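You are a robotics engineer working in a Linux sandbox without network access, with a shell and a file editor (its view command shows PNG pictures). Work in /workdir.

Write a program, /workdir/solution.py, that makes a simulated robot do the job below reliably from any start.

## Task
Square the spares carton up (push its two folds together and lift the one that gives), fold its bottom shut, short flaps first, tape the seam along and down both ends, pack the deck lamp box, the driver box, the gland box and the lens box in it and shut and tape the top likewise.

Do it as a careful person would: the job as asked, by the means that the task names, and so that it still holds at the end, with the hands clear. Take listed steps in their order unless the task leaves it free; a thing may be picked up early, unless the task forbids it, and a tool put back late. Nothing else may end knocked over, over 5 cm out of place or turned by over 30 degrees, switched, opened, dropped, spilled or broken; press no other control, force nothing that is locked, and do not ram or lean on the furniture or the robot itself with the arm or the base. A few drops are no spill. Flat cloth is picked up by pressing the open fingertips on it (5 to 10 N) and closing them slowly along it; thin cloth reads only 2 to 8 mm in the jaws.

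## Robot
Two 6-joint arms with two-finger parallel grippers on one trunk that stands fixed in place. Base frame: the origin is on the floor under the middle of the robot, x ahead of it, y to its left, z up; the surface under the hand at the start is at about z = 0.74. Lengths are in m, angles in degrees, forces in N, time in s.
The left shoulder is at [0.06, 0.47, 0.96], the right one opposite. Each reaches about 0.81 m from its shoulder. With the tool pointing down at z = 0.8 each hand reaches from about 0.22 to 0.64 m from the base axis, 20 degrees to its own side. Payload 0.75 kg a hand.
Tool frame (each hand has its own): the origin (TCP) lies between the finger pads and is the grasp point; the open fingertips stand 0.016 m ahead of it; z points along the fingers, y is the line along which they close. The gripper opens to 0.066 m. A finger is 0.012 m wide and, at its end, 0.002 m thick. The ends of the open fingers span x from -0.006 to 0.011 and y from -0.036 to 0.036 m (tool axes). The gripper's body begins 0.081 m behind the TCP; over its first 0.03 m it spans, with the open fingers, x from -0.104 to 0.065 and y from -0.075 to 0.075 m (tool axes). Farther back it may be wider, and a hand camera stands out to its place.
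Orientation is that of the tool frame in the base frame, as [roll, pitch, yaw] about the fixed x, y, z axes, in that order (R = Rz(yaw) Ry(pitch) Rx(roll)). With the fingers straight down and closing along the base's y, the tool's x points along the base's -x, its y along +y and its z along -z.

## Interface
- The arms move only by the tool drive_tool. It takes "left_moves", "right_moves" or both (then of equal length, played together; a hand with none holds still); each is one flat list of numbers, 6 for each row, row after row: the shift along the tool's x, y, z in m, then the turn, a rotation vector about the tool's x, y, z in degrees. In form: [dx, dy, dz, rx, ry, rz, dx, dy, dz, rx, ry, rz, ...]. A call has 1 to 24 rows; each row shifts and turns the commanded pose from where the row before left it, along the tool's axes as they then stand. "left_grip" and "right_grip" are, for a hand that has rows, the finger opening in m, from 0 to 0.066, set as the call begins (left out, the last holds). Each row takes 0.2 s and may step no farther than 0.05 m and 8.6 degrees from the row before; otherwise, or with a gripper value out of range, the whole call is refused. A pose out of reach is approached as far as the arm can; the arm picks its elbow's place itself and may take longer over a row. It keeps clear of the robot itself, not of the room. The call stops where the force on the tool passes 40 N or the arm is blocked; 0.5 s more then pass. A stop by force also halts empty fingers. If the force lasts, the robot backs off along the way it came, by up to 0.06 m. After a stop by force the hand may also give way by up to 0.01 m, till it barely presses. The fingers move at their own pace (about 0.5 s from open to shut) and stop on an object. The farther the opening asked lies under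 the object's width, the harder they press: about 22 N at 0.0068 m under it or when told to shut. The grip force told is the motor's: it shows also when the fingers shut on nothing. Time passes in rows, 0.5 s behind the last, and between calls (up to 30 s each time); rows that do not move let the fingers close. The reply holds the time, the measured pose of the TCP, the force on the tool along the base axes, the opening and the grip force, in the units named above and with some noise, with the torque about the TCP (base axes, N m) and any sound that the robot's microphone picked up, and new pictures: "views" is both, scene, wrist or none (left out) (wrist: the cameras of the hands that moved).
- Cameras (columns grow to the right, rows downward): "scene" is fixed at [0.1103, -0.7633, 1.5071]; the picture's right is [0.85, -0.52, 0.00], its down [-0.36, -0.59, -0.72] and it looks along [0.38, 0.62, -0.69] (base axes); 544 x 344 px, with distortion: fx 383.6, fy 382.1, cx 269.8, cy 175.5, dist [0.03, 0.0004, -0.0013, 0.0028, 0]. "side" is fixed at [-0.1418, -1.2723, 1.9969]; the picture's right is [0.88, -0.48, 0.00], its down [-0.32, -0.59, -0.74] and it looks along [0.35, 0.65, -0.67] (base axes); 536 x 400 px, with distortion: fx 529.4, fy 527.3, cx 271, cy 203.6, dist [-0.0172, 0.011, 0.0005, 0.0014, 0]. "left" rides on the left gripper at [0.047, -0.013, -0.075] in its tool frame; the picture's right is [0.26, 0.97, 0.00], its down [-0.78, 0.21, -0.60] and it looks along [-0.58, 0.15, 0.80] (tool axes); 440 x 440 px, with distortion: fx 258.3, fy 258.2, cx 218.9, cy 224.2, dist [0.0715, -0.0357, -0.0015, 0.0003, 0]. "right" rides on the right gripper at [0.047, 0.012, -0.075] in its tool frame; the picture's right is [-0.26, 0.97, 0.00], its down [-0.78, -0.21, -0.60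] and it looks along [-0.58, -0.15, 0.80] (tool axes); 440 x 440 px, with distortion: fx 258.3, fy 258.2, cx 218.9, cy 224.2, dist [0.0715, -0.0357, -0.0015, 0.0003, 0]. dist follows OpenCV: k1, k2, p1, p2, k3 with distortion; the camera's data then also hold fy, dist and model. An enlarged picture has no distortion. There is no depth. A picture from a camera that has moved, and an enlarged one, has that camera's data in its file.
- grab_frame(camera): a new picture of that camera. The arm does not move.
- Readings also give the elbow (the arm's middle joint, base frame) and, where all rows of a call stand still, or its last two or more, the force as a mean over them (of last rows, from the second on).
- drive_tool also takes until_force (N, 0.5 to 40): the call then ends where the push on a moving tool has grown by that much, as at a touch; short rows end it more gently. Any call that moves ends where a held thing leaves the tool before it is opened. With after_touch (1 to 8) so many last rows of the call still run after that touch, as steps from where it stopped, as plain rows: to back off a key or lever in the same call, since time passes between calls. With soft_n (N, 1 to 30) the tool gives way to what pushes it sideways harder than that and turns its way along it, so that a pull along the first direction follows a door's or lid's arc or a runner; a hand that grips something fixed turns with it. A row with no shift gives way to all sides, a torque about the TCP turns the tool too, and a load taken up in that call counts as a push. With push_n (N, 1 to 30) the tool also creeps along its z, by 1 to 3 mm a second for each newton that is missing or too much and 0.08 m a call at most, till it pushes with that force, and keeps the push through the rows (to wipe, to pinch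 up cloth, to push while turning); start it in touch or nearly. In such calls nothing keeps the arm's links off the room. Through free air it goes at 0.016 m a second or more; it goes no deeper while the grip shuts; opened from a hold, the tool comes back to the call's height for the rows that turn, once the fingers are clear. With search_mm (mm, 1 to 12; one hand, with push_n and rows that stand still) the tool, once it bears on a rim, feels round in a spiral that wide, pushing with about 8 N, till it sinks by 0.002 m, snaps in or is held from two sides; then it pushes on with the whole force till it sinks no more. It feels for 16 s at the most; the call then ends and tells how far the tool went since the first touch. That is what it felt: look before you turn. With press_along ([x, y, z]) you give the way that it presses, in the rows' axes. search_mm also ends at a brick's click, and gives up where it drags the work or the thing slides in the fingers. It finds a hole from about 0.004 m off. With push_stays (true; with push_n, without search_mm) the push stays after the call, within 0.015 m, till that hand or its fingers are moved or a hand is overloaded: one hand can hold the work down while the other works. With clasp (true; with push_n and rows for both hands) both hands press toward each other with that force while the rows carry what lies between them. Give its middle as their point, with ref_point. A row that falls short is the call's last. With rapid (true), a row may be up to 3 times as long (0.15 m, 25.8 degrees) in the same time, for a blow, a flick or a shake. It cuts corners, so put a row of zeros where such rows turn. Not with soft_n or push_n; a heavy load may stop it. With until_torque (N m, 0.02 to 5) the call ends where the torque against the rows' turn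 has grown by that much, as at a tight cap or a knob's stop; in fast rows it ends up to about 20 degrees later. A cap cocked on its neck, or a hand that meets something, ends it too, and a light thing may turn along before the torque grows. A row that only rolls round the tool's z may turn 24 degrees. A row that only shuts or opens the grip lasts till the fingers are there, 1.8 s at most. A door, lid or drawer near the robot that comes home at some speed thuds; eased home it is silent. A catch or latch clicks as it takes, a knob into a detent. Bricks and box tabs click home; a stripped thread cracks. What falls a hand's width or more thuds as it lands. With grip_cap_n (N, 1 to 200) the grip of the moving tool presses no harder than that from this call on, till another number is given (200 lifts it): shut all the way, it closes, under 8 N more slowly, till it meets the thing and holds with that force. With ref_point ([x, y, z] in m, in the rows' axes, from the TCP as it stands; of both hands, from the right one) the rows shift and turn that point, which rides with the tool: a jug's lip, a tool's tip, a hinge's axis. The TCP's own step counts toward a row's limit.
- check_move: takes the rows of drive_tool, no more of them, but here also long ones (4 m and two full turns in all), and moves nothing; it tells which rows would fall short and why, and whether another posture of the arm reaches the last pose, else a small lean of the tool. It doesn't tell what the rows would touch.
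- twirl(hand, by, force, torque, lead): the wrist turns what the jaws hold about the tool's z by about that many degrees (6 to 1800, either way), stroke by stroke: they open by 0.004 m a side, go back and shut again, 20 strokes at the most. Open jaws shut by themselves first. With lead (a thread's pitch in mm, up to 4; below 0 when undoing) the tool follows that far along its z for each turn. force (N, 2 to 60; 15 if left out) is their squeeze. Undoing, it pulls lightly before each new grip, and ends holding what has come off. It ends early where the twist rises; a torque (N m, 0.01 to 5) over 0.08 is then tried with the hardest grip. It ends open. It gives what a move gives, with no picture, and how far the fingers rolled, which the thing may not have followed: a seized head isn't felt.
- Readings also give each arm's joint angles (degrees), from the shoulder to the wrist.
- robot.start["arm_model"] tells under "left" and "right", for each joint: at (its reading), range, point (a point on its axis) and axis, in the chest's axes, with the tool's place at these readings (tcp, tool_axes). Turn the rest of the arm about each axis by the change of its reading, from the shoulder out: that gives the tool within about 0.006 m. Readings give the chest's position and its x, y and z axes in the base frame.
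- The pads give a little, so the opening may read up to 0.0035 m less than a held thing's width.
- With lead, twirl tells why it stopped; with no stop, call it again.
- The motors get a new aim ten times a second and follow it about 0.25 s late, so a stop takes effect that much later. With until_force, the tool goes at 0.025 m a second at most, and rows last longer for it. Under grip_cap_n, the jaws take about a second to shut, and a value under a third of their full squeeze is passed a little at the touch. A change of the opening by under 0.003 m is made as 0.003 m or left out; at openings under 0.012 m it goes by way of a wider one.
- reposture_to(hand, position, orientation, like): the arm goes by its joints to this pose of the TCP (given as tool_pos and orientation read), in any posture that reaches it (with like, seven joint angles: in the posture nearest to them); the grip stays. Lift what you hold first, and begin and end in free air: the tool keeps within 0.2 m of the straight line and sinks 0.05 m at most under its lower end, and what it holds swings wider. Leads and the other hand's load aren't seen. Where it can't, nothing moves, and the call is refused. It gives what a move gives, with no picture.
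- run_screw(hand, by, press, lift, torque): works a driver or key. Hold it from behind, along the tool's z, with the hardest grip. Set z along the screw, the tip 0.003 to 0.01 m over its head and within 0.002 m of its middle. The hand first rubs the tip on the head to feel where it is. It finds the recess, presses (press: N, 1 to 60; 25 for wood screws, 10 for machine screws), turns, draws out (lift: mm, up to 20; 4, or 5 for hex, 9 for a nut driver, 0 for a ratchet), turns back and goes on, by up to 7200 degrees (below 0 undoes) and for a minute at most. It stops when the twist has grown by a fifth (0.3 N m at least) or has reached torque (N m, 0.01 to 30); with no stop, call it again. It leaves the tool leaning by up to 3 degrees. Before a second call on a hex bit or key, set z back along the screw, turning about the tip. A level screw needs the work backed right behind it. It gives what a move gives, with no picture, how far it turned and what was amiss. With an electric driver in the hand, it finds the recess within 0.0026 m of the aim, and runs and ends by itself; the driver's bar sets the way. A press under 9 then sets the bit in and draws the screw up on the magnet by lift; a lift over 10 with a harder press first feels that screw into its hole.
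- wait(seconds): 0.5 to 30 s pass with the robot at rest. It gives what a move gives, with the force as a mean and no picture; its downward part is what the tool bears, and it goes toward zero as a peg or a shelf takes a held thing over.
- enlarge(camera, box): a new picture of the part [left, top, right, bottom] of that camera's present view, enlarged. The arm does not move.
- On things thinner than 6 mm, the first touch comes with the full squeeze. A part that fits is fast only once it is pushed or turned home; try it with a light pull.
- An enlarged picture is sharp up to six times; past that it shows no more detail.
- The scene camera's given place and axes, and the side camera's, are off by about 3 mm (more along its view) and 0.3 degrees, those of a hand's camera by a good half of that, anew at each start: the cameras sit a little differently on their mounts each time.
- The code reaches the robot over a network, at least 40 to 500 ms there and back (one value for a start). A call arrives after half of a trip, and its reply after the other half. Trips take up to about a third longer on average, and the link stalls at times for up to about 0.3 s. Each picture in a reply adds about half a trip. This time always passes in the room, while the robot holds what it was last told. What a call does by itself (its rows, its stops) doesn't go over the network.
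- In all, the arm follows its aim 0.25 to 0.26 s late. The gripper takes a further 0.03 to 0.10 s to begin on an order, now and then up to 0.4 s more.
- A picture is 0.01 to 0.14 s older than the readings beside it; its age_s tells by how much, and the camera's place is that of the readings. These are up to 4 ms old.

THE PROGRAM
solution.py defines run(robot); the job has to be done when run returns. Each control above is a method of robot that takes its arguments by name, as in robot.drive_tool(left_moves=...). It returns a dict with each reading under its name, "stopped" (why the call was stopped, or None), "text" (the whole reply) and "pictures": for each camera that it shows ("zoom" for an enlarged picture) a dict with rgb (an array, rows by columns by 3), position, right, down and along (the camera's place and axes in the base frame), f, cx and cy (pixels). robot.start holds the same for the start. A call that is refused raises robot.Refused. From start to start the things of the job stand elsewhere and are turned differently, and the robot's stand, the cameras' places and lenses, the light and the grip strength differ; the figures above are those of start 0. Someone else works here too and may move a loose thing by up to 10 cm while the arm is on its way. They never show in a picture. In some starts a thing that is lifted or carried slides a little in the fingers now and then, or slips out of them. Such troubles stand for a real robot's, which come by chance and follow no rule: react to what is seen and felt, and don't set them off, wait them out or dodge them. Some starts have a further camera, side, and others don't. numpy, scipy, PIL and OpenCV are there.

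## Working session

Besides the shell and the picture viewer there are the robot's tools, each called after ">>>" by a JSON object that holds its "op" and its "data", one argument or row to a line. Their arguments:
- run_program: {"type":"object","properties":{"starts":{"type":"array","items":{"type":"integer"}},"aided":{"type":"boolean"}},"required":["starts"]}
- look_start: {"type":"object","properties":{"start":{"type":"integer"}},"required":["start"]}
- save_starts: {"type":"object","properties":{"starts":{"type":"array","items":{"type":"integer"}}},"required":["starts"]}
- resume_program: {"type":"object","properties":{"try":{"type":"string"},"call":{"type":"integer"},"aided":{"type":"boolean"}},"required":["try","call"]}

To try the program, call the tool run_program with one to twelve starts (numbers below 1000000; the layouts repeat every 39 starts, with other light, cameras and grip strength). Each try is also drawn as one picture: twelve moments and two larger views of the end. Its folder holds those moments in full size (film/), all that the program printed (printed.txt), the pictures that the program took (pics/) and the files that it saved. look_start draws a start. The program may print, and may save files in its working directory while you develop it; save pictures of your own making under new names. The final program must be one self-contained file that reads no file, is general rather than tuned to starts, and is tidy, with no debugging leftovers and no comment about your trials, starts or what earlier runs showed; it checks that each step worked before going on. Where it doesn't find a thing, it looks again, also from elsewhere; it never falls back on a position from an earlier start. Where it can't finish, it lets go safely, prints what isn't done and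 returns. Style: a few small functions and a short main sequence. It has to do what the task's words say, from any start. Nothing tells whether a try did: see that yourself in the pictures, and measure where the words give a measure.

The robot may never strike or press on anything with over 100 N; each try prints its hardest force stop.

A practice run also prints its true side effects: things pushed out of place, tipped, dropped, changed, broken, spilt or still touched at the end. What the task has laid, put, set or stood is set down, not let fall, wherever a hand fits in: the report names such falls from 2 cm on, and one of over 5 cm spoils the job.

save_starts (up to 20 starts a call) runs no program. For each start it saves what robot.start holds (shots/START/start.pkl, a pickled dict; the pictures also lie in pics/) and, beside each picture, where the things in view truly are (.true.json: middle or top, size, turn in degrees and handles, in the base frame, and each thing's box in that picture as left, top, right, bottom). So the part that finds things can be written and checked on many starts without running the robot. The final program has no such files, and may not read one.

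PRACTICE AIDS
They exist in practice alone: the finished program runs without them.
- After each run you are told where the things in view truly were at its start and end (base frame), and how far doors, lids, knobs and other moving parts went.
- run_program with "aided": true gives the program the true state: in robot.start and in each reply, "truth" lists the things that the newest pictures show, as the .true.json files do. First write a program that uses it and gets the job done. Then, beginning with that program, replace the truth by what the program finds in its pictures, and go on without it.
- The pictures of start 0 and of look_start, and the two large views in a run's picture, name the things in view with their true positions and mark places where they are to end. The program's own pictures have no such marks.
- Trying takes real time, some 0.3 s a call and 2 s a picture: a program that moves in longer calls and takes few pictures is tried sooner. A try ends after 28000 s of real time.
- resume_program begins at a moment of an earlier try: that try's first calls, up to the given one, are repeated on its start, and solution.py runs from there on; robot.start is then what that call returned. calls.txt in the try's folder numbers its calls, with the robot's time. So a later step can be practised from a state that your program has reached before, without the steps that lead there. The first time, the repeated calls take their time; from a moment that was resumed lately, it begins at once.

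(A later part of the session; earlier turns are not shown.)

View /workdir/pics/t.png

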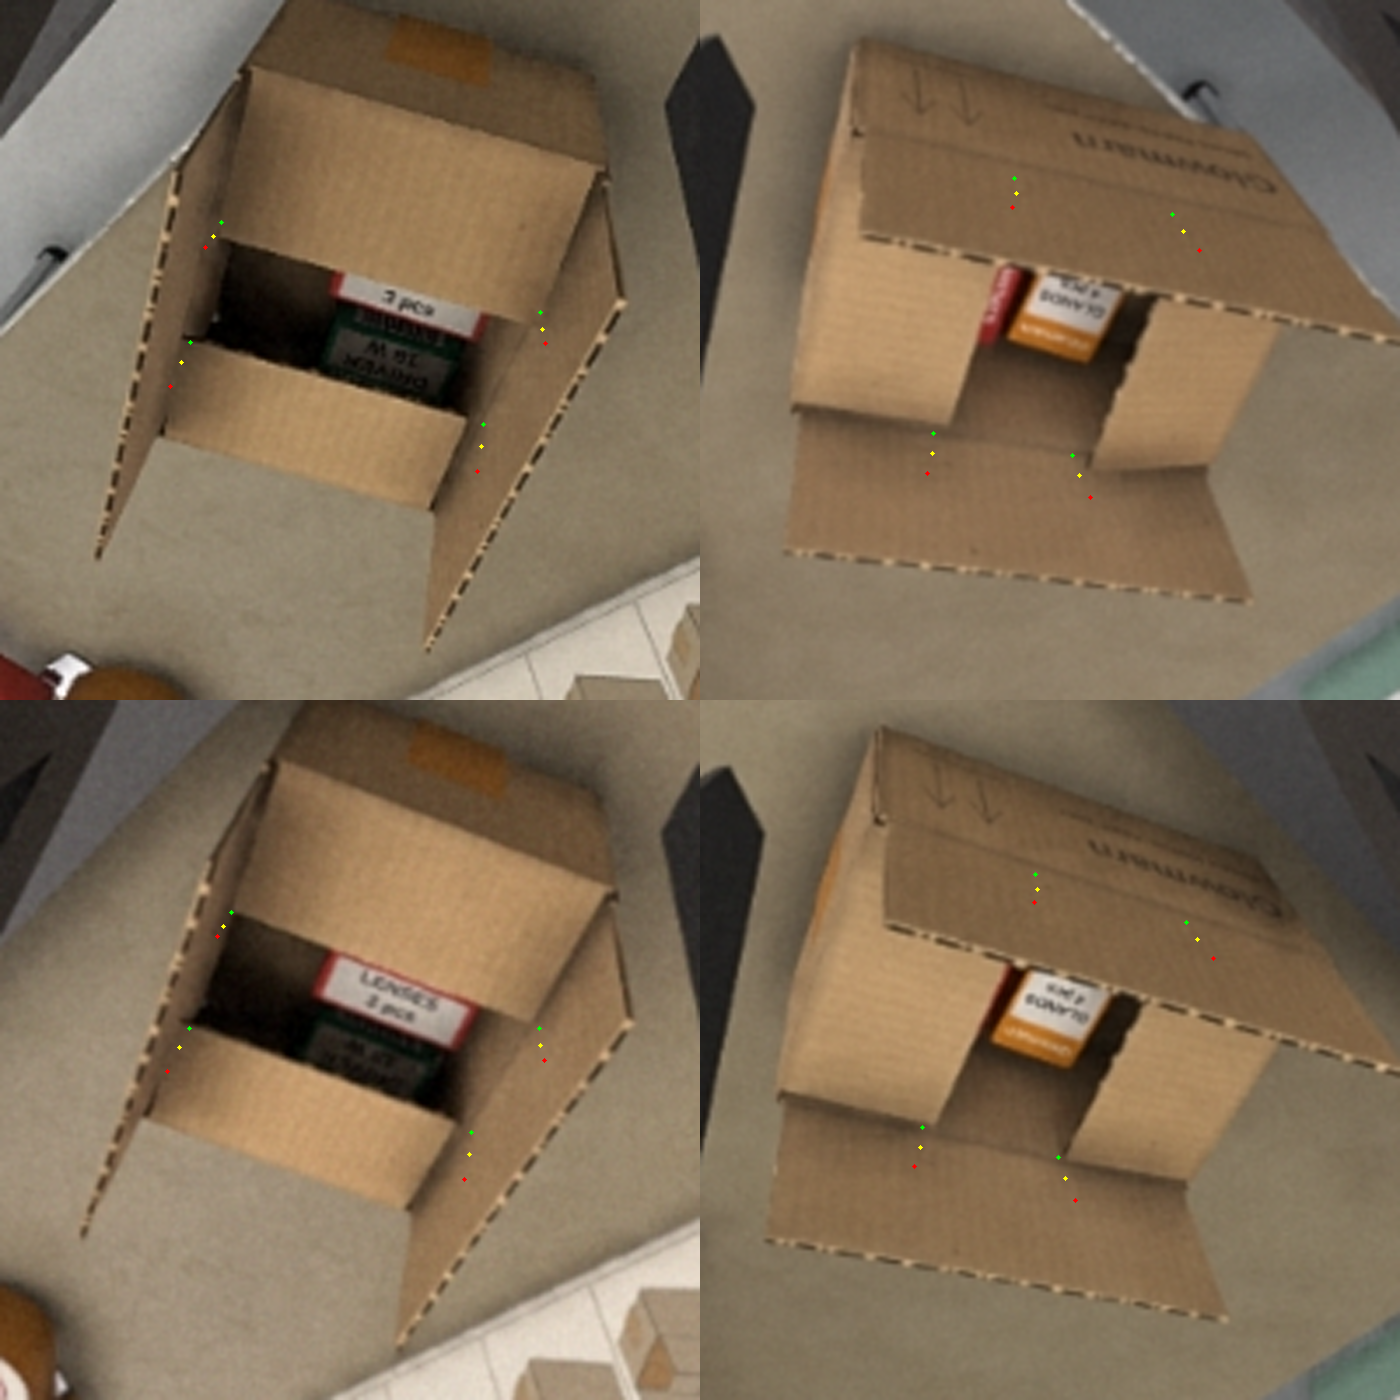

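```bash
cd /workdir/dev; wc -l head.py core.py sight.py survey.py things.py find.py steps.py job.py main.py; cat head.py core.py
```

```text
    1 head.py
  396 core.py
  169 sight.py
  140 survey.py
   63 things.py
  287 find.py
  514 steps.py
  182 job.py
   30 main.py
 1782 total
"""Square up a flat carton, shut and tape its bottom, pack four boxes in it, shut and tape its top."""
import copy
import itertools
from contextlib import suppress
from functools import partial

import cv2
import numpy as np
from scipy import ndimage
from scipy.optimize import least_squares
from scipy.spatial.transform import Rotation

HANDS = ("left", "right")
TABLE = 0.74
OPEN = 0.066
TIP = 0.016


class Failed(Exception):
    """A step could not be done."""


# ---------------------------------------------------------------- geometry

def vec(*values):
    return np.array(values, float)


X, Y, Z = np.eye(3)


def sin(angle):
    return np.sin(np.radians(angle))


def cos(angle):
    return np.cos(np.radians(angle))


def wrap(angle, period=360):
    return (angle + period / 2) % period - period / 2


def norm(v):
    return float(np.linalg.norm(v))


def unit(v):
    return v / norm(v)


def heading(angle):
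    return vec(cos(angle), sin(angle), 0)


def azimuth(v):
    return float(np.degrees(np.arctan2(v[1], v[0])))


def spin(rotvec):
    """Rotation matrix of a rotation vector in degrees."""
    return cv2.Rodrigues(np.radians(np.asarray(rotvec, float)))[0]


def turn_of(matrix):
    return np.degrees(Rotation.from_matrix(matrix).as_rotvec())


def aim(az, el, roll=0):
    """Tool axes for fingers that point along azimuth az, el below the horizon."""
    return spin(Z * az) @ spin(Y * (90 + el)) @ spin(Z * roll)


def tips(point, axes):
    """Tool pose that has the middle of the fingertips at the point."""
    return point - TIP * axes[:, 2], axes


def moved(pose, shift):
    return pose[0] + shift, pose[1]


def up(pose, height):
    return moved(pose, Z * height)


def steps_between(a, b, step, turn):
    return int(max(norm(b[0] - a[0]) / step, norm(turn_of(a[1].T @ b[1])) / turn)) + 1


def blend(a, b, count):
    turn = turn_of(a[1].T @ b[1])
    return [(a[0] + (b[0] - a[0]) * i / count, a[1] @ spin(turn * i / count))
            for i in range(1, count + 1)]


# -------------------------------------------------------------- kinematics

SHOULDER = {"left": vec(0.06, 0.47, 0.96), "right": vec(0.06, -0.47, 0.96)}
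MIRROR = {"left": -1, "right": 1}
UPPER_ARM, FOREARM, HAND = vec(0.05955, 0, 0.3), 0.3, 0.1997
JOINT_LOW = vec(-175, -104, 2, -175, -105, -175)
JOINT_HIGH = vec(175, 70, 178, 175, 126, 175)
REACH, BODY_EDGE = 0.598, vec(0.18, 0.83)
HAND_CORNERS = np.array(list(itertools.product((-0.025, 0.045), (-0.062, 0.062), (-0.075, -0.05, -0.025))))
SAG = vec(0, 0.205, 0.12, 0.9, 0.4, 0.9)
PLAY = vec(0.17, 0.24, 0.14, 0.18, 0.27, 0.18)
PLAY_PER_LOAD = vec(0, 0.125, 0.07, 0, 0, 0)


def chain(hand, q):
    """Elbow, wrist and tool positions and the axes of forearm, wrist and tool."""
    side = MIRROR[hand]
    upper = spin(Z * side * q[0]) @ spin(Y * q[1])
    fore = upper @ spin(Y * q[2])
    rolled = fore @ spin(Z * side * q[3])
    tool = rolled @ spin(Y * q[4]) @ spin(Z * side * q[5])
    elbow = SHOULDER[hand] + upper @ UPPER_ARM
    wrist = elbow + fore[:, 2] * FOREARM
    return elbow, wrist, wrist + tool[:, 2] * HAND, fore, rolled, tool


def forward(hand, q):
    parts = chain(hand, q)
    return parts[2], parts[5]


def stretch(hand, pose):
    return norm(pose[0] - pose[1][:, 2] * HAND - SHOULDER[hand])


def postures(hand, pose):
    """The two sets of joint angles that reach a pose, or none."""
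    side, upper, span = MIRROR[hand], norm(UPPER_ARM), stretch(hand, pose)
    if not 0.15 < span < REACH:
        return []
    d = pose[0] - pose[1][:, 2] * HAND - SHOULDER[hand]
    crank = np.arctan2(UPPER_ARM[0], UPPER_ARM[2])
    lift = np.arccos((upper ** 2 + span ** 2 - FOREARM ** 2) / (2 * upper * span))
    bend = np.arccos((span ** 2 - upper ** 2 - FOREARM ** 2) / (2 * upper * FOREARM))
    q1, q2, q3 = np.degrees([np.arctan2(d[1], d[0]),
                             np.arctan2(np.hypot(d[0], d[1]), d[2]) - lift - crank, bend + crank])
    m = (spin(Z * q1) @ spin(Y * (q2 + q3))).T @ pose[1]
    q4, q5, q6 = np.degrees([np.arctan2(m[1, 2], m[0, 2]), np.arccos(np.clip(m[2, 2], -1, 1)),
                             np.arctan2(m[2, 1], -m[2, 0])])
    return [vec(side * q1, q2, q3, side * q4, q5, side * q6),
            vec(side * q1, q2, q3, side * wrap(q4 + 180), -q5, side * wrap(q6 + 180))]


def nearest_posture(hand, pose, last):
    options = [last + wrap(q - last) for q in postures(hand, pose)]
    return min(options, key=lambda q: np.abs(q - last).sum()) if options else None


def leeway(hand, poses, q):
    """Degrees that the joints keep from their ends, and from a flip, along the poses."""
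    least = min((q - JOINT_LOW).min(), (JOINT_HIGH - q).min())
    for a, b in zip(poses, poses[1:]):
        for pose in blend(a, b, steps_between(a, b, 0.02, 4)):
            last, q = q, nearest_posture(hand, pose, q)
            if q is None:
                return -360
            least = min(least, (q - JOINT_LOW).min(), (JOINT_HIGH - q).min(), 30 - np.abs(q - last).max())
    return least


def best_posture(hand, poses):
    """Leeway and joint angles at the first pose from which the others follow best."""
    options = [(leeway(hand, poses, q), q) for q in postures(hand, poses[0])]
    return max(options, default=(-360, None), key=lambda o: min(o[0], 15) - 0.01 * np.abs(o[1][[3, 5]]).sum())


def within_reach(hand, poses):
    """Whether the arm can follow the poses, with its hand clear of the robot's own front edge."""
    corners = np.concatenate([point + HAND_CORNERS @ axes.T for point, axes in poses])
    return (max(stretch(hand, pose) for pose in poses) < REACH - 0.008 and best_posture(hand, poses)[0] > 4
            and np.hypot(*np.maximum(corners[:, ::2] - BODY_EDGE, 0).T).min() > 0.02)


def gravity(hand, q, load):
    """Torque of the arm's weight and its load (kg, place in the tool) about each joint."""
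    elbow, wrist, point, fore, rolled, tool = chain(hand, q)
    side, root = MIRROR[hand], SHOULDER[hand]
    masses = [((root + elbow) / 2, 0.8, 2), ((elbow + wrist) / 2, 0.6, 3),
              (wrist + 0.075 * tool[:, 2], 0.9, 6), (point + tool @ load[1], load[0], 6)]
    axes = [(root, Z), (root, fore[:, 1]), (elbow, fore[:, 1]), (wrist, side * fore[:, 2]),
            (wrist, rolled[:, 1]), (wrist, side * tool[:, 2])]
    return vec(*[sum(9.81 * mass * (axis[1] * (at - on)[0] - axis[0] * (at - on)[1])
                     for at, mass, joints in masses if j < joints) for j, (on, axis) in enumerate(axes)])


# ------------------------------------------------------------------ motion

NO_LOAD = (0.0, vec(0, 0, 0))
HOME = {"left": (vec(0.33, 0.28, 1.0), aim(-40, 80)), "right": (vec(0.33, -0.36, 1.0), aim(20, 80))}


class Arm:
    """Where an arm is meant to be, and the command that gets it there despite sag and friction."""

    def __init__(self, hand, reading):
        self.hand, self.errors, self.casts = hand, np.zeros(12), []
        self.load, self.taken_from = NO_LOAD, None
        self.reset(reading)

    def reset(self, reading):
        """Start anew from the readings; the command is only a guess until the next move by the joints."""
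        self.q, self.way, self.sure = joints_in(reading, self.hand) + self.errors[:6], np.zeros(6), False
        self.sent = self.command(self.truly(reading), self.q)

    def truly(self, reading):
        return corrected(self.hand, joints_in(reading, self.hand), self.errors, pose_in(reading, self.hand))

    def command(self, pose, q=None):
        q = nearest_posture(self.hand, pose, self.q) if q is None else q
        if q is None:
            raise Failed(f"a place is out of the {self.hand} arm's reach")
        self.way = np.clip(self.way + (q - self.q) / 0.06, -1, 1)
        self.goal, self.q = pose, q
        torque = gravity(self.hand, q, self.load)
        lead = self.way * (PLAY + PLAY_PER_LOAD * np.abs(torque)) - SAG * torque
        return moved(forward(self.hand, q + lead - self.errors[:6]), -self.errors[6:9])

    def row_to(self, pose):
        point, axes = self.sent
        self.sent = pose
        return [float(v) for v in (*(axes.T @ (pose[0] - point)), *turn_of(axes.T @ pose[1]))]


def pose_in(reading, hand):
    return (vec(*reading[hand + "_tool_pos"]),
            Rotation.from_euler("xyz", reading[hand + "_orientation"], degrees=True).as_matrix())


def joints_in(reading, hand):
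    return np.delete(reading[hand + "_joint angles"], 2)


def corrected(hand, q, errors, pose):
    """Where something on the hand truly is, given the errors of the joints' zeros and of the arm's place."""
    read, true = forward(hand, q), forward(hand, q + errors[:6])
    turn = true[1] @ read[1].T
    return true[0] + errors[6:9] + turn @ (pose[0] - read[0]), turn @ pose[1]


class Rig:
    """Both arms, moved through poses in the base frame."""

    def __init__(self, robot):
        self.robot, self.reading, self.heard = robot, robot.start, ""
        self.arms = {hand: Arm(hand, robot.start) for hand in HANDS}

    def call(self, name, **arguments):
        self.reading = getattr(self.robot, name)(**arguments)
        self.heard += "".join(line for line in self.reading["text"].splitlines() if "heard" in line)
        return self.reading

    def goal(self, hand):
        return self.arms[hand].goal

    def at(self, hand):
        return self.arms[hand].truly(self.reading)

    def force(self, hand):
        return vec(*self.reading[hand + "_ft_force"])

    def width(self, hand):
        return self.reading[hand + "_width"]

    def holds(self, hand):
        return self.arms[hand].taken_from is not None and self.width(hand) > 0.015

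    def release(self, hand, width=OPEN):
        self.arms[hand].load, self.arms[hand].taken_from = NO_LOAD, None
        with suppress(Failed):
            self.grip(**{hand: width})

    def check(self, *hands):
        """Fail if the last call didn't run to its end; the hands then start anew from where they are."""
        if self.reading["stopped"] or "out of reach" in self.reading["text"]:
            for hand in HANDS if self.reading["stopped"] else hands:
                self.arms[hand].reset(self.reading)
            raise Failed(f"a move was cut short ({self.reading['stopped'] or 'out of reach'})")

    def rows_to(self, commands):
        count = max(steps_between(self.arms[hand].sent, pose, 0.049, 8.5) for hand, pose in commands.items())
        legs = {hand: blend(self.arms[hand].sent, pose, count) for hand, pose in commands.items()}
        return [{hand: self.arms[hand].row_to(leg[i]) for hand, leg in legs.items()} for i in range(count)]

    def play(self, rows, **extra):
        for i in range(0, len(rows), 24):
            self.call("drive_tool", **{hand + "_moves": [v for row in rows[i:i + 24] for v in row[hand]]
                                       for hand in rows[0]}, **extra)
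            self.check(*rows[0])

    def move(self, step=0.04, turn=7.5, rest=0, grips=None, squeeze=None, **paths):
        """Take the named hands through their poses together."""
        paths, rows = {hand: path if isinstance(path, list) else [path] for hand, path in paths.items()}, []
        for hand, path in paths.items():
            if leeway(hand, [self.goal(hand)] + path, self.arms[hand].q) == -360:
                raise Failed(f"a place is out of the {hand} arm's reach")
        for i in range(max(map(len, paths.values()))):
            ends = {hand: path[min(i, len(path) - 1)] for hand, path in paths.items()}
            count = max(steps_between(self.goal(hand), end, step, turn) for hand, end in ends.items())
            for poses in zip(*[blend(self.goal(hand), end, count) for hand, end in ends.items()]):
                rows += self.rows_to({hand: self.arms[hand].command(pose) for hand, pose in zip(ends, poses)})
        self.play(rows + [{hand: [0.0] * 6 for hand in paths}] * rest, **({"grip_cap_n": squeeze} if squeeze else {}),
                  **{hand + "_grip": width for hand, width in (grips or {}).items()})

    def shift(self, step=0.04, **shifts):
        self.move(step=step, **{hand: moved(self.goal(hand), by) for hand, by in shifts.items()})

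    def grip(self, squeeze=200, **widths):
        self.move(rest=2 if squeeze == 200 else 6, grips=widths, squeeze=squeeze, **{hand: self.goal(hand) for hand in widths})

    def settle(self, tolerance=0.002, **poses):
        """Take out what the readings still show between the hands and these poses."""
        for _ in range(2):
            errors = {hand: pose[0] - self.at(hand)[0] for hand, pose in poses.items()}
            errors = {hand: np.clip(e, (-0.015, -0.015, -0.003), 0.015) for hand, e in errors.items() if norm(e) > tolerance}
            if errors:
                self.shift(**errors)

    def strain(self, hand):
        """How hard the hand bears down, by its force or by how far it is held up; 1 is a firm touch."""
        return vec(self.force(hand)[2] / 8, (self.at(hand)[0][2] - self.goal(hand)[0][2]) / 0.005)

    def bear(self, **paths):
        """Take the hands through their poses, as much higher or lower as makes them bear on what is there."""
        self.move(step=0.012, **{hand: up(path[0], 0.009) for hand, path in paths.items()})
        lifts, free = dict.fromkeys(paths, 0.0065), {hand: self.strain(hand) for hand in paths}
        for poses in zip(*paths.values()):
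            while True:
                self.move(step=0.02, turn=4, **{hand: up(pose, lifts[hand]) for hand, pose in zip(paths, poses)})
                strains = {hand: (self.strain(hand) - free[hand]).max() for hand in paths}
                light = [hand for hand in paths if strains[hand] < 1 and lifts[hand] > -0.016]
                lifts = {hand: lift + (-0.0025 if hand in light else 0.0025 * (strains[hand] > 2.2)) for hand, lift in lifts.items()}
                if not light:
                    break

    def push_along(self, **paths):
        """Take the hands through their poses against a resistance, leading them by as much as they lag."""
        leads = {hand: np.zeros(3) for hand in paths}
        for poses in zip(*paths.values()):
            for _ in range(3):
                self.move(step=0.012, turn=4, **{hand: moved(pose, leads[hand]) for hand, pose in zip(paths, poses)})
                lags = {hand: pose[0] - self.at(hand)[0] for hand, pose in zip(paths, poses)}
                for hand, lag in lags.items():
                    lead = leads[hand] + lag / max(1, norm(lag) / 0.008)
                    if norm(lead) < (0.035 if norm(self.force(hand)) < 19 else norm(leads[hand])):
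                        leads[hand] = lead
                if max(map(norm, lags.values())) < 0.005:
                    break

    def swing(self, hand, q):
        """Go by the joints to these angles; in halves where the way is too curved."""
        ahead = copy.copy(self.arms[hand])
        ahead.sent = ahead.command(forward(hand, q), q)
        angles = Rotation.from_matrix(ahead.sent[1]).as_euler("xyz", degrees=True)
        try:
            self.call("reposture_to", hand=hand, position=ahead.sent[0].tolist(),
                      orientation=angles.tolist(), like=np.insert(q, 2, 0).tolist())
        except self.robot.Refused:
            if np.abs(q - self.arms[hand].q).max() < 20:
                raise Failed(f"the {hand} arm can't get to a place") from None
            self.swing(hand, (q + self.arms[hand].q) / 2)
            return self.swing(hand, q)
        ahead.sure, self.arms[hand] = True, ahead
        self.check(hand)

    def reposture(self, hand, *poses):
        """Go by the joints to the first pose, in the posture that suits the others."""
        q = best_posture(hand, poses)[1]
        if q is None:
            raise Failed(f"a place is out of the {hand} arm's reach")
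        self.swing(hand, q)

    def travel(self, **paths):
        """Take the hands through free air to their first poses, ready to follow the others."""
        straight = {hand: path[0] for hand, path in paths.items() if self.arms[hand].sure
                    and leeway(hand, [self.goal(hand), *path], self.arms[hand].q) > min(8, best_posture(hand, path)[0] - 1)}
        for hand in paths:
            if hand not in straight:
                self.reposture(hand, *paths[hand])
        if straight:
            self.move(**straight)

    def go_home(self, *hands):
        for hand in hands:
            self.travel(**{hand: [HOME[hand]]})

    def look(self, hand):
        """A new picture by the open hand, with its camera where it truly is."""
        picture, arm = self.robot.grab_frame(camera=hand)["pictures"][hand], self.arms[hand]
        view = View(picture, hand, joints_in(self.reading, hand), arm.casts)
        view.correct(arm.errors)
        return view
```

```bash
cd /workdir/dev; cat steps.py
```

```text
# ------------------------------------------------------------------- steps

def for_both(path_of):
    return {hand: path_of(hand) for hand in HANDS}


def part(paths, start, end=None):
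    return {hand: path[start:end] for hand, path in paths.items()}


def first_reached(hand, paths):
    """The first of the paths that the arm follows with room to spare, else the one that comes nearest to that."""
    return max(paths, key=lambda path: min(0, best_posture(hand, path)[0] - 4,
                                           *[1000 * (REACH - stretch(hand, pose)) - 8 for pose in path]))


def hover(grasp):
    return moved(grasp, 0.03 * Z - 0.08 * grasp[1][:, 2])


def close_in(rig, hand, place, spot, grasps_at, lift):
    """Put the open fingers round a thing, after a look from just above; gives the grasp."""
    grasps = grasps_at(place)
    for _ in range(3):
        if not grasps:
            break
        aimed = grasps[0]
        rig.travel(**{hand: [hover(aimed), up(aimed, 0.05), aimed, up(aimed, lift)]})
        open_fingers(rig, hand)
        place = spot(rig.look(hand), place)
        grasps = [] if place is None else grasps_at(place)
        for grasp in grasps:
            if steps_between(aimed, grasp, 0.02, 15) == 1:
                rig.move(**{hand: [up(grasp, 0.05), grasp]}, step=0.025)
                rig.settle(**{hand: grasp})
                return grasp
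    raise Failed("a thing is no longer where it was seen")


def drag_flat(rig, flat, place):
    """Press on the flat carton and slide it to the place; to turn it too, both hands have to reach it."""
    def path(hand, along, across):
        count = int(max(norm((flat.place - place) / (0.04, 0.04, 7)), 1)) + 2
        return [tips(c.at(along, across, 0.01), aim(c.az - 90 + 62 * MIRROR[hand], 74))
                for c in (flat.toward(place, share) for share in np.linspace(0, 1, count))]

    options = [{hand: path(hand, along, across) for hand, along in points.items()} for points in (
        {"left": 0.05, "right": -0.17}, {"right": -0.06}) for across in (0, 0.04, -0.04, 0.08)]
    paths = next((paths for paths in options if all(within_reach(hand, [up(path[0], 0.1), *path])
                                                    for hand, path in paths.items())), options[4])
    if "left" not in paths:
        rig.go_home("left")
    rig.travel(**{hand: [up(path[0], 0.1), *path] for hand, path in paths.items()})
    rig.move(**{hand: up(path[0], 0.03) for hand, path in paths.items()})
    rig.bear(**paths)
    rig.shift(**dict.fromkeys(paths, 0.1 * Z))


def fold_hook(flat, angle, ahead, down, lean=28):
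    """Right fingertip at the flat carton's free fold, once that is lifted by the angle."""
    across = np.clip(0.318 - flat.at(-0.262, 0, 0)[0], -0.02, 0.035)
    point = flat.at(ahead - 0.112 - 0.15 * cos(angle), across, 0.15 * sin(angle) + 0.002 - down)
    axes = spin(-flat.along * lean) @ aim(flat.az, 88, -45)
    return tips(point + 0.033 * axes[:, 1] * np.sign(axes[:, 1] @ flat.along) + 0.006 * axes[:, 0], axes)


def square_up(rig, flat):
    """The left hand backs one fold; the right pushes the other toward it, lifts it and bends it past square."""
    def backing(el, back=0.0, height=0.0):
        return tips(flat.at(0.111 + back, 0, height), aim(flat.az + 180, el))

    opened = 90 + flat.shear
    low = {"left": backing(72, 0.024), "right": fold_hook(flat, opened, -0.021, 0.002)}
    rig.travel(left=[up(low["left"], 0.1), low["left"]],
               right=[up(low["right"], 0.1), low["right"], fold_hook(flat, 90, 0, 0, 12), fold_hook(flat, 135, 0, 0, 12)])
    rig.move(**for_both(lambda hand: up(low[hand], 0.03)))
    rig.bear(**for_both(lambda hand: [low[hand]]))
    left, right = (rig.at(hand)[0][2] - low[hand][0][2] + 0.001 for hand in HANDS)

    def hooks(*rows):
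        return [up(fold_hook(flat, max(angle, opened), *row), right) for angle, *row in rows]

    rig.move(left=up(low["left"], left), right=up(low["right"], right))
    rig.move(left=backing(72, 0, left), step=0.01, right=hooks(
        (0, 0, 0.002), *[(angle, ahead, 0.002) for angle, ahead in (
            (0, 0.018), (7, 0.018), (15, 0.015), (20, 0.013), (30, 0.01), (40, 0.008), (50, 0.007))]))
    rig.move(left=[backing(el, 0, left + 0.001 * i) for i, el in enumerate((62, 54, 48, 45), 1)], step=0.01,
             right=hooks((60, 0.006, 0.002, 24), (70, 0.005, 0.005, 18), (80, 0.004, 0.01, 12), (88, 0.002, 0.016, 12)))
    rig.move(left=[moved(rig.goal("left"), out * flat.along + rise * Z) for out, rise in ((0.03, 0.01), (0.13, 0.15))])
    rig.move(right=hooks(*[(angle, 0.002, 0.016, 12) for angle in (100, 110, 120, 130, 135)]), step=0.01, rest=15)
    rig.move(right=hooks(*[(angle, 0, 0.008, 12) for angle in (125, 115, 105, 95)],
                         (85, 0, -0.01, 12), (80, 0, -0.06, 12)), step=0.01)


# For each stance, across and upward: where the hands clasp, and how far the carton reaches from its middle.
CLASP_POINT = ((0, 0.09), (0, 0.128), (-0.02, 0.09), (0, 0.085))
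EXTENT = (((-0.127, 0.127), (-0.077, 0.077)), ((-0.077, 0.077), (-0.127, 0.053)),
          ((-0.127, 0.053), (-0.077, 0.077)), ((-0.077, 0.077), (-0.053, 0.053)))


def tumble(rig, carton, place, turn=90):
    """Clasp the end walls, lift the carton, roll it forward by the turn and set it down at the place."""
    offset = vec(*CLASP_POINT[carton.stance]) - (0, MIDDLE_HEIGHT[carton.stance])
    corners = list(itertools.product(*EXTENT[carton.stance]))
    lift, slope, twist = (0.025, 12, 55) if turn else (0, 58, 10)

    def pose(hand, share, gap, lift=0.0, steeper=0):
        c, angle = carton.toward(place, share), turn * share
        roll = np.array([[cos(angle), sin(angle)], [-sin(angle), cos(angle)]])
        across, height = roll @ offset - (0, min(roll[1] @ corner for corner in corners))
        axes = (aim(c.az + 180, slope) if hand == "left"
                else spin(c.along * (angle - twist)) @ aim(c.az if turn else min(c.az, place[2] + 6), slope + steeper))
        return tips(c.at(END[hand] * gap / 2, across, height + lift), axes)

    paths = for_both(lambda hand: [
        pose(hand, 0, 0.4, 0.12, 13), pose(hand, 0, 0.28, 0.015), pose(hand, 0, 0.24), pose(hand, 0, 0.211),
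        *[pose(hand, share, 0.211, lift) for share in np.linspace(0, 1, 7)],
        pose(hand, 1, 0.211), pose(hand, 1, 0.29), pose(hand, 1, 0.4, 0.12, 13)])
    rig.travel(**paths)
    rig.move(**part(paths, 1, 3), grips={"left": 0, "right": OPEN})
    rig.move(**part(paths, 3, 4), step=0.007)
    rig.move(**part(paths, 4, 11), step=0.02, turn=5)
    rig.move(**part(paths, 11, 13), step=0.01)
    rig.move(**part(paths, 13))


def slide(rig, carton, place):
    """Pinch both upright short flaps and slide the carton to the place."""
    def path(hand, lean):
        way = [tips(c.at(END[hand] * 0.121, 0, c.rim + 0.044), spin(-c.across * END[hand] * lean) @ aim(c.az - 90, 90))
               for c in (carton.toward(place, share) for share in np.linspace(0, 1, 5))]
        return [up(way[0], 0.07), *way, up(way[-1], 0.07)]

    paths = for_both(lambda hand: first_reached(hand, [path(hand, lean) for lean in (12, 18, 24)]))
    rig.travel(**paths)
    rig.move(**part(paths, 1, 2), grips=for_both(lambda hand: OPEN), step=0.02)
    rig.grip(left=0, right=0)
    rig.move(**part(paths, 2, 6), step=0.015, turn=4)
    rig.grip(left=OPEN, right=OPEN)
    rig.move(**part(paths, 6))


def on_flap(hinge, inward, angle, radius, off):
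    """A point off the outside of a flap that is folded inward by the angle."""
    return hinge + radius * (Z * cos(angle) + inward * sin(angle)) + off * (Z * sin(angle) - inward * cos(angle))


def fold_short_flaps(rig, carton):
    """Bend both short flaps well past flat, so that they stay down when they spring back."""
    def pose(hand, angle, el, radius=0.042, off=0.005):
        inward = -END[hand] * carton.along
        return tips(on_flap(carton.at(END[hand] * 0.112, 0, carton.rim - 0.004), inward, angle, radius, off),
                    aim(azimuth(inward), el, 55))

    def path(hand, steepest):
        rows = ((0, 50, 0.055, 0.03), (0, 50, 0.055), (25, 50, 0.052), (50, 55, 0.048), (75, 62, 0.045), (100, 68),
                (120, 74), (135, 82), (148, 88), (110, 74), (85, 70), (80, 58, 0.042, 0.125))
        return [up(pose(hand, 0, 50, 0.055, 0.035), 0.06),
                *[pose(hand, angle, min(el, steepest), *point) for angle, el, *point in rows]]

    paths = for_both(lambda hand: first_reached(hand, [path(hand, steepest) for steepest in (88, 83, 78, 73)]))
    rig.travel(**paths)
    rig.move(**part(paths, 1, 2), grips=for_both(lambda hand: 0))
    rig.move(**part(paths, 2, 8), step=0.01, turn=4)
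    rig.push_along(**part(paths, 8, 10))
    rig.call("wait", seconds=10)
    rig.move(**part(paths, 10, 12), step=0.012, turn=4)
    rig.move(**part(paths, 12))


def fold_long_flap(rig, carton, hand):
    """Fold the long flap on the hand's side flat; it springs back half way. Tells whether it was felt there.
    The other hand backs the carton: low on its flap while that still stands, else under the rim."""
    def pose(hand, radius, angle, off=0.007):
        hinge = carton.at(0, END[hand] * 0.076, carton.rim)
        return tips(on_flap(hinge, -END[hand] * carton.across, angle, radius, off),
                    aim(carton.az + 150 + angle / 9, 33 + angle / 8, 90) if hand == "left" else aim(carton.az - 35, 55, 90))

    other, angles = HANDS[hand == "left"], dict(zip(HANDS, carton.flaps[2:]))
    first, (radius, backing) = max(angles[hand] - 12, 0), (0.055, 0.032) if angles[other] < 15 else (0.046, -0.011)
    push, back = partial(pose, hand, radius), partial(pose, other, backing, 0)
    paths = {hand: [up(push(first, 0.03), 0.06 * cos(first)), push(first, 0.022),
                    *map(push, np.linspace(first, 96, 9)), push(70), push(45), up(push(30, 0.027), 0.06)],
             other: [up(back(0.03), 0.08), back(0.022), *[back()] * 11, up(back(0.03), 0.08)]}
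    rig.travel(**paths)
    rig.move(**part(paths, 1, 2), grips=for_both(lambda hand: 0))
    rig.push_along(**part(paths, 2, 11))
    rig.call("wait", seconds=8)
    borne = rig.strain(hand).max() > 0.7
    rig.move(**part(paths, 11, 13), step=0.012)
    rig.move(**part(paths, 13))
    return borne


# ---------------------------------------------------------------- tape gun

GUN_MIDDLE, GUN_MASS, GUN_SQUEEZE, GUN_SAG = vec(0.02, 0, 0), 0.43, 24, 0.012
WALL, LEG = 0.126, 0.046


class Roller:
    """The roller of the held tape gun. Its rows give its place along the seam, its height over the top,
    and how the handle leans ahead and aside."""

    def __init__(self, rig, carton, grasp):
        self.rig, self.carton, self.grasp, self.row = rig, carton, grasp, vec(-0.17, 0.035, -40, 0)

    def pose(self, row):
        c, (along, height, lean, aside) = self.carton, row
        axes = spin(c.along * aside) @ spin(-c.across * lean) @ np.column_stack([-Z, -c.along, -c.across])
        point = c.at(along, GUN_SAG * max(sin(lean), 0), c.rim + 0.002 + height)
        return point + axes @ (self.grasp[0] - ROLLER), axes @ self.grasp[1]

    def path(self, *rows):
        return [self.pose(row) for a, b in zip((self.row, *rows), rows)
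                for row in np.linspace(a, b, int(abs(b[2] - a[2]) / 8) + 2)[1:]]

    def go(self, *rows, step=0.008):
        """Follow the rows; tells whether tape was heard to come off the roll."""
        self.rig.heard = ""
        self.rig.move(right=self.path(*rows), step=step, turn=4.5)
        self.row = vec(*rows[-1])
        return "rip" in self.rig.heard

    def nudge(self, along=0.0, height=0.0):
        return self.go(self.row + (along, height, 0, 0))

    def point(self):
        (point, axes), (at, turn) = self.rig.at("right"), self.grasp
        return point + axes @ turn.T @ (ROLLER - at)

    def place(self):
        """Where the roller is by the readings: along the seam, and over the top."""
        way = self.point() - self.carton.at(0, 0, self.carton.rim + 0.002)
        return way @ self.carton.along, way[2]

    def centre(self):
        """Tilt the gun till the left camera shows the roller in line with the seam."""
        for _ in range(4):
            self.go(self.row)
            off, (at, turn) = off_seam(self.rig.look("left"), self.carton, self.point()), self.grasp
            if abs(off) < 0.005:
                return
            self.grasp = at, spin(-Y * np.degrees(off / (ROLLER - at)[0])) @ turn
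        raise Failed("the roller couldn't be lined up with the seam")


def on_gun(place):
    return vec(*place[:2], GUN_HEIGHT) + spin(Z * place[2]) @ GUN_GRASP[0], spin(Z * place[2]) @ GUN_GRASP[1]


def lifted(grasp):
    """High over the grasp, and no farther out than the arm reaches there."""
    out = (grasp[0] - SHOULDER["right"]) * (1, 1, 0)
    return moved(grasp, 0.3 * Z - unit(out) * max(norm(out) - 0.43, 0))


def take_gun(rig, place, homes):
    """Pick the gun up by its handle; it is to go back to where it was first taken from."""
    grasp = close_in(rig, "right", place, spot_gun, lambda place: [on_gun(place)], 0.15)
    homes.append(grasp)
    rig.grip(right=0, squeeze=GUN_SQUEEZE)
    if not 0.019 < rig.width("right") < 0.027:
        raise Failed("the fingers missed the tape gun's handle")
    arm = rig.arms["right"]
    arm.load, arm.taken_from = (GUN_MASS, GUN_GRASP[1].T @ (GUN_MIDDLE - GUN_GRASP[0])), homes[0]
    rig.move(right=up(grasp, 0.15), step=0.015)
    rig.move(right=lifted(grasp), step=0.025)


def laying_way(nose, az, length, roll, on_edge):
    """Poses that put a hanging gun down, nose first: on a side if it stood on edge, else turned over."""
    rows = (((25, 25), (38, 38), (52, 52), (65, 65)) if on_edge
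            else ((18, 50), (30, 50), (42, 50), (52, 50), (66, 35), (78, 15), (90, 0)))
    way = [(nose + length * (Z * cos(angle) - heading(az) * sin(angle)) + 0.027 * sin(angle) * Z,
            spin(heading(az - 90) * lean) @ aim(az + 180, 90, roll)) for angle, lean in rows]
    return [up(way[0], 0.06), *way]


def fetching_way(middle, axes, home):
    """Poses that grasp a fallen gun by its handle's end, lift it till it hangs, and lay it down at home."""
    ahead, on_edge = azimuth(axes[:, 0]), abs(axes[2, 2]) < 0.7
    nose = vec(*home[0][:2], TABLE) + 0.195 * home[1] @ GUN_GRASP[1][0]
    for aside, el, back, turn, roll, twist in itertools.product(
            (0, 20, -20), (90, 108, 70, 55), (0.03, 0.005), (0, 30), (0, 180), (90, -90) if on_edge else [0]):
        point = middle - back * axes[:, 0] - 0.015 * Z
        grasp = tips(vec(*point[:2], max(point[2], TABLE + 0.006)), spin(heading(ahead) * aside) @ aim(ahead, el, roll))
        way = [up(grasp, 0.12), grasp, up(grasp, 0.1), (vec(*lifted(grasp)[0][:2], TABLE + 0.33), aim(ahead, 90, roll)),
               *laying_way(nose, azimuth(nose - home[0]) + turn, 0.242 + back, roll + twist, on_edge)]
        if within_reach("right", way):
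            return way
    raise Failed("the fallen tape gun is out of reach")


def fetch_gun(rig, home):
    way = fetching_way(*find_handle(rig), home)
    rig.travel(right=way)
    rig.move(right=way[1], step=0.02)
    rig.settle(right=way[1])
    rig.grip(right=0, squeeze=GUN_SQUEEZE)
    for poses, share in ((way[2:3], 0.5), (way[3:6], 1), (way[6:], 0.5)):
        if not 0.018 < rig.width("right") < 0.042:
            raise Failed("the tape gun's handle isn't in the fingers")
        rig.arms["right"].load = (share * GUN_MASS, vec(0, 0, 0))
        with suppress(Failed):
            rig.move(right=poses, step=0.015, turn=5)
    rig.release("right")
    rig.move(right=moved(way[-1], 0.05 * Z - 0.06 * way[-1][1][:, 2]), step=0.02)


def carrying(azimuth, pitch=10):
    """Joint angles that hold the right hand high, its jaws pointing upward by the pitch."""
    return vec(azimuth, -25, 125, 0, -10 - pitch, 0)


def right_the_gun(rig, carton):
    """Point the jaws upward till the drooping gun has sunk square to them, and bring it to the carton."""
    roller, pitch = Roller(rig, carton, GUN_GRASP), 58
    for _ in range(3):
        rig.swing("right", carrying(0, pitch))
        rig.call("wait", seconds=1.5)
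        rig.reposture("right", *roller.path(roller.row, (-WALL, -LEG, -65, 6), (0, 0, 0, 0), (WALL, 0, 78, 15)))
        roller.grasp = see_held_gun(rig, carton)
        droop = np.degrees(np.arcsin(roller.grasp[1][0, 2]))
        if droop < 4:
            return roller
        pitch = min(pitch + droop + 5, 88)
    raise Failed("the tape gun sits askew in the hand")


def return_gun(rig):
    """Lay the gun back, a little short of its place: it droops, and slides ahead as it settles."""
    pose, q = rig.arms["right"].taken_from, rig.arms["right"].q
    pose = moved(pose, -0.008 * pose[1] @ GUN_GRASP[1][0])
    if q[4] < 0:
        way = [*np.linspace(q, carrying(q[0] * 0.75), 12), *np.linspace(carrying(q[0] * 0.75), carrying(0), 8)]
        rig.move(right=[forward("right", each) for each in way], step=0.03)
    rig.reposture("right", lifted(pose), up(pose, 0.16), pose)
    rig.move(right=up(pose, 0.16), step=0.03)
    with suppress(Failed):
        rig.move(right=up(pose, 0.002), step=0.01)
        rig.arms["right"].load = NO_LOAD
        rig.move(right=pose)
    rig.release("right")
    rig.move(right=up(pose, 0.15))


def hold_flaps(rig, carton):
    """Press both long flaps flat with the open left fingers, either side of the gap between them."""
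    across = FLAP / 2 * (sin(carton.flaps[3]) - sin(carton.flaps[2]))
    path = [tips(carton.at(0.01, share * across, carton.rim + height), aim(carton.az + 180, 45))
            for share, height in ((1, 0.1), (1, 0.065), (1, 0.035), (0, -0.03))]
    rig.travel(left=path)
    rig.move(left=path[1], grips={"left": OPEN})
    rig.settle(left=path[1])
    rig.move(left=path[2:], step=0.008)
    if not 0.026 < rig.at("left")[0][2] - path[-1][0][2] < 0.046:
        raise Failed("the flaps don't lie flat")


def hold_aside(rig, carton):
    """Move the left hand's hold off the seam, out of the roller's way."""
    points = [carton.at(along, across, carton.rim + height)
              for along, across, height in ((0.07, 0.07, 0.04), (0.04, 0.058, 0.02), (0.04, 0.058, -0.03))]
    path = first_reached("left", [[tips(point, aim(carton.az + turn, 38)) for point in points] for turn in range(118, 136, 3)])
    rig.move(left=[up(rig.goal("left"), 0.07), *path[:2]], grips={"left": 0})
    rig.move(left=path[2], step=0.01)


def tape_first_end(roller):
    """Push the roller against the near end till the tape takes, roll it up the wall and onto the top."""
    lean = -62 if roller.carton.stance == UPRIGHT else -70
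    roller.go((-WALL - 0.02, -LEG, lean, 6), step=0.02)
    stuck = any(roller.nudge(push) for push in (0.019, *[0.003] * 9))
    along, onto = roller.row[0] + 0.003, np.clip(roller.place()[0] + WALL, 0, 0.012) - 0.102
    if not (roller.go((along, -LEG, lean, 6), (along + 0.001, -0.025, -70, 6), (along + 0.002, 0, -70, 6),
                      (-0.112, 0.022, -65, 0), (-0.11, 0.022, 0, 0), (onto, 0.02, 0, 0)) or stuck):
        raise Failed("the tape didn't take")


def tape_along(roller, to):
    """Bear down on the roller and run it along the seam; should it sink, it has dropped off the edge."""
    for _ in range(8):
        along, height = roller.row[0], roller.place()[1]
        missing = 0.013 - (height - roller.row[1])
        if height < -0.016:
            roller.go((along, 0.02, 0, 0), (along + 0.012, 0.02, 0, 0))
        elif missing > 0.002:
            roller.nudge(height=-min(missing, 0.013))
        else:
            roller.go((to, roller.row[1], 0, 0))
            return
    raise Failed("the roller didn't meet the top")


def tape_second_end(rig, roller):
    """Push the roller against the far end: the gun turns in the jaws, so that it runs down the wall. Then cut."""
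    shut = rig.width("right")
    roller.go((0.1, 0.011, 10, 0), (0.108, 0.011, 65, 0), (0.13, 0.005, 78, 8), (0.136, -0.013, 78, 15), (0.106, -0.013, 78, 15))
    while roller.row[0] > 0.07 and rig.width("right") < shut + 0.0034:
        roller.nudge(-0.006)
    roller.grasp, roller.row = (roller.grasp[0], spin(Z * 15) @ roller.grasp[1]), vec(WALL + 0.01, -LEG, 60, 15)
    roller.go((0.16, -0.035, 55, 5), (0.2, -0.035, 35, -5), (0.25, -0.03, 15, -5), (0.19, 0.03, 5, 0), step=0.012)


def lay_tape(rig, carton):
    roller = right_the_gun(rig, carton)
    hold_flaps(rig, carton)
    roller.centre()
    tape_first_end(roller)
    roller.centre()
    tape_along(roller, -0.05)
    hold_aside(rig, carton)
    tape_along(roller, 0.03)
    tape_along(roller, 0.098)
    tape_second_end(rig, roller)
    return_gun(rig)
    rig.shift(left=0.1 * Z + 0.06 * carton.along)


# ------------------------------------------------------------------- boxes

PACKING_EL, FLOOR, EASY_SPOT = 65, 0.008, vec(0.42, 0.15)
# In the carton: each box's place along and across, and how far along it first pushes the one before it.
PACKING = {"deck lamp box": (0.027, -0.038, 0), "driver box": (-0.031, 0.024, 0),
           "gland box": (0.029, 0.031, -0.064), "lens box": (-0.028, 0.022, 0)}


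def box_grasps(name, place, els=(90, 80, 70, 60, 50), ahead=0.0, height=0.012):
    """The grasps across the box that the left arm reaches, the best first."""
    options = []
    for el, turn in itertools.product(els, range(0, 360, 90 if name == "deck lamp box" else 180)):
        az = place[2] + turn
        grasp = tips(vec(*place[:2], TABLE + height) + ahead * heading(az), aim(az, el))
        if within_reach("left", [hover(grasp), up(grasp, 0.05), grasp]):
            options.append((abs(wrap(az - azimuth(grasp[0] - SHOULDER["left"]))) / 20 - el, grasp))
    return [grasp for _, grasp in sorted(options, key=lambda o: o[0])]


def packing_grasps(name, place):
    return box_grasps(name, place, [PACKING_EL], 0.036 - abs(PACKING[name][1]), BOXES[name][2] - 0.011)


def surely_reached(grasps_at, name, place):
    """Whether the box can be grasped, even if a closer look shows it a little elsewhere."""
    out = azimuth(place - SHOULDER["left"])
    return all(grasps_at(name, place + 0.018 * heading(out + turn)) for turn in (0, 90, 180, 270))


def take_box(rig, name, place, grasps_at, lift):
    grasp = close_in(rig, "left", place, partial(spot_box, name), partial(grasps_at, name), lift)
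    rig.grip(left=0)
    if not -0.005 < rig.width("left") - BOXES[name][1] < 0.004:
        raise Failed(f"the fingers missed the {name}")
    rig.arms["left"].taken_from = grasp
    rig.move(left=up(grasp, lift))
    return grasp


def set_box_down(rig, pose):
    rig.travel(left=[up(pose, 0.08), pose])
    rig.move(left=[up(pose, 0.015), up(pose, 0.001)], step=0.015)
    rig.release("left")
    rig.move(left=up(pose, 0.1))


def drag_box(rig, name, place):
    """Press on a box that the left hand can't get round, and slide it toward a spot where it can."""
    way = vec(*(EASY_SPOT - place[:2]), 0)
    start = vec(*place[:2], TABLE + BOXES[name][2]) - 0.005 * unit(way)
    points = [start + share * way * min(1, 0.14 / norm(way)) for share in (0, 0.5, 1)]
    for el, hand, inward in itertools.product((70, 60, 50, 44, 38), HANDS, (False, True)):
        path = [tips(point, aim(190 if inward else azimuth(point - SHOULDER[hand]), el)) for point in points]
        path = [up(path[0], 0.08), up(path[0], 0.012), *[up(pose, -0.009) for pose in path], up(path[-1], 0.09)]
        if within_reach(hand, path):
            rig.travel(**{hand: path})
            rig.move(**{hand: path[1:5]}, step=0.012, grips={hand: 0.018})
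            rig.move(**{hand: path[5]})
            return rig.go_home("right")
    raise Failed(f"the {name} is out of reach")


def park(rig, name, boxes, places):
    """Stand the box out of the carton's way, by the left arm; gives its new place."""
    if not surely_reached(box_grasps, name, boxes[name]):
        return drag_box(rig, name, boxes[name])
    grasp = take_box(rig, name, boxes[name], box_grasps, 0.08)
    x = max(places.parking, key=lambda x: min([0.08] + [norm((x, PARKING_Y) - place[:2])
                                                        for other, place in boxes.items() if other != name]))
    el = np.degrees(np.arcsin(min(-grasp[1][2, 2], 1)))
    set_box_down(rig, tips(vec(x, PARKING_Y, TABLE + 0.012), aim(-90, el)))
    return vec(x, PARKING_Y, 90)


def pack(rig, name, place, carton):
    """Set the box down in the carton, clear of where the short flaps will be bent in."""
    along, across, push = PACKING[name]
    side, height = np.sign(across), max(FLOOR + BOXES[name][2] - 0.011, 0.028)

    def pose(lift, shift=0.0):
        return tips(carton.at(along + shift, side * 0.036, height + lift), aim(carton.az - 90 * side, PACKING_EL))

    way = [pose(0.19), pose(0.03), pose(0.011), pose(0.011, push), pose(0.011), pose(0.002)]
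    take_box(rig, name, place, packing_grasps, 0.2)
    rig.travel(left=way)
    rig.move(left=way[1], step=0.025)
    rig.move(left=way[2:], step=0.01)
    if rig.at("left")[0][2] > way[-1][0][2] + 0.009:
        raise Failed(f"the {name} doesn't go down in the carton")
    rig.release("left", BOXES[name][1] + 0.008)
    rig.move(left=pose(0.18), step=0.025)
    return True
```

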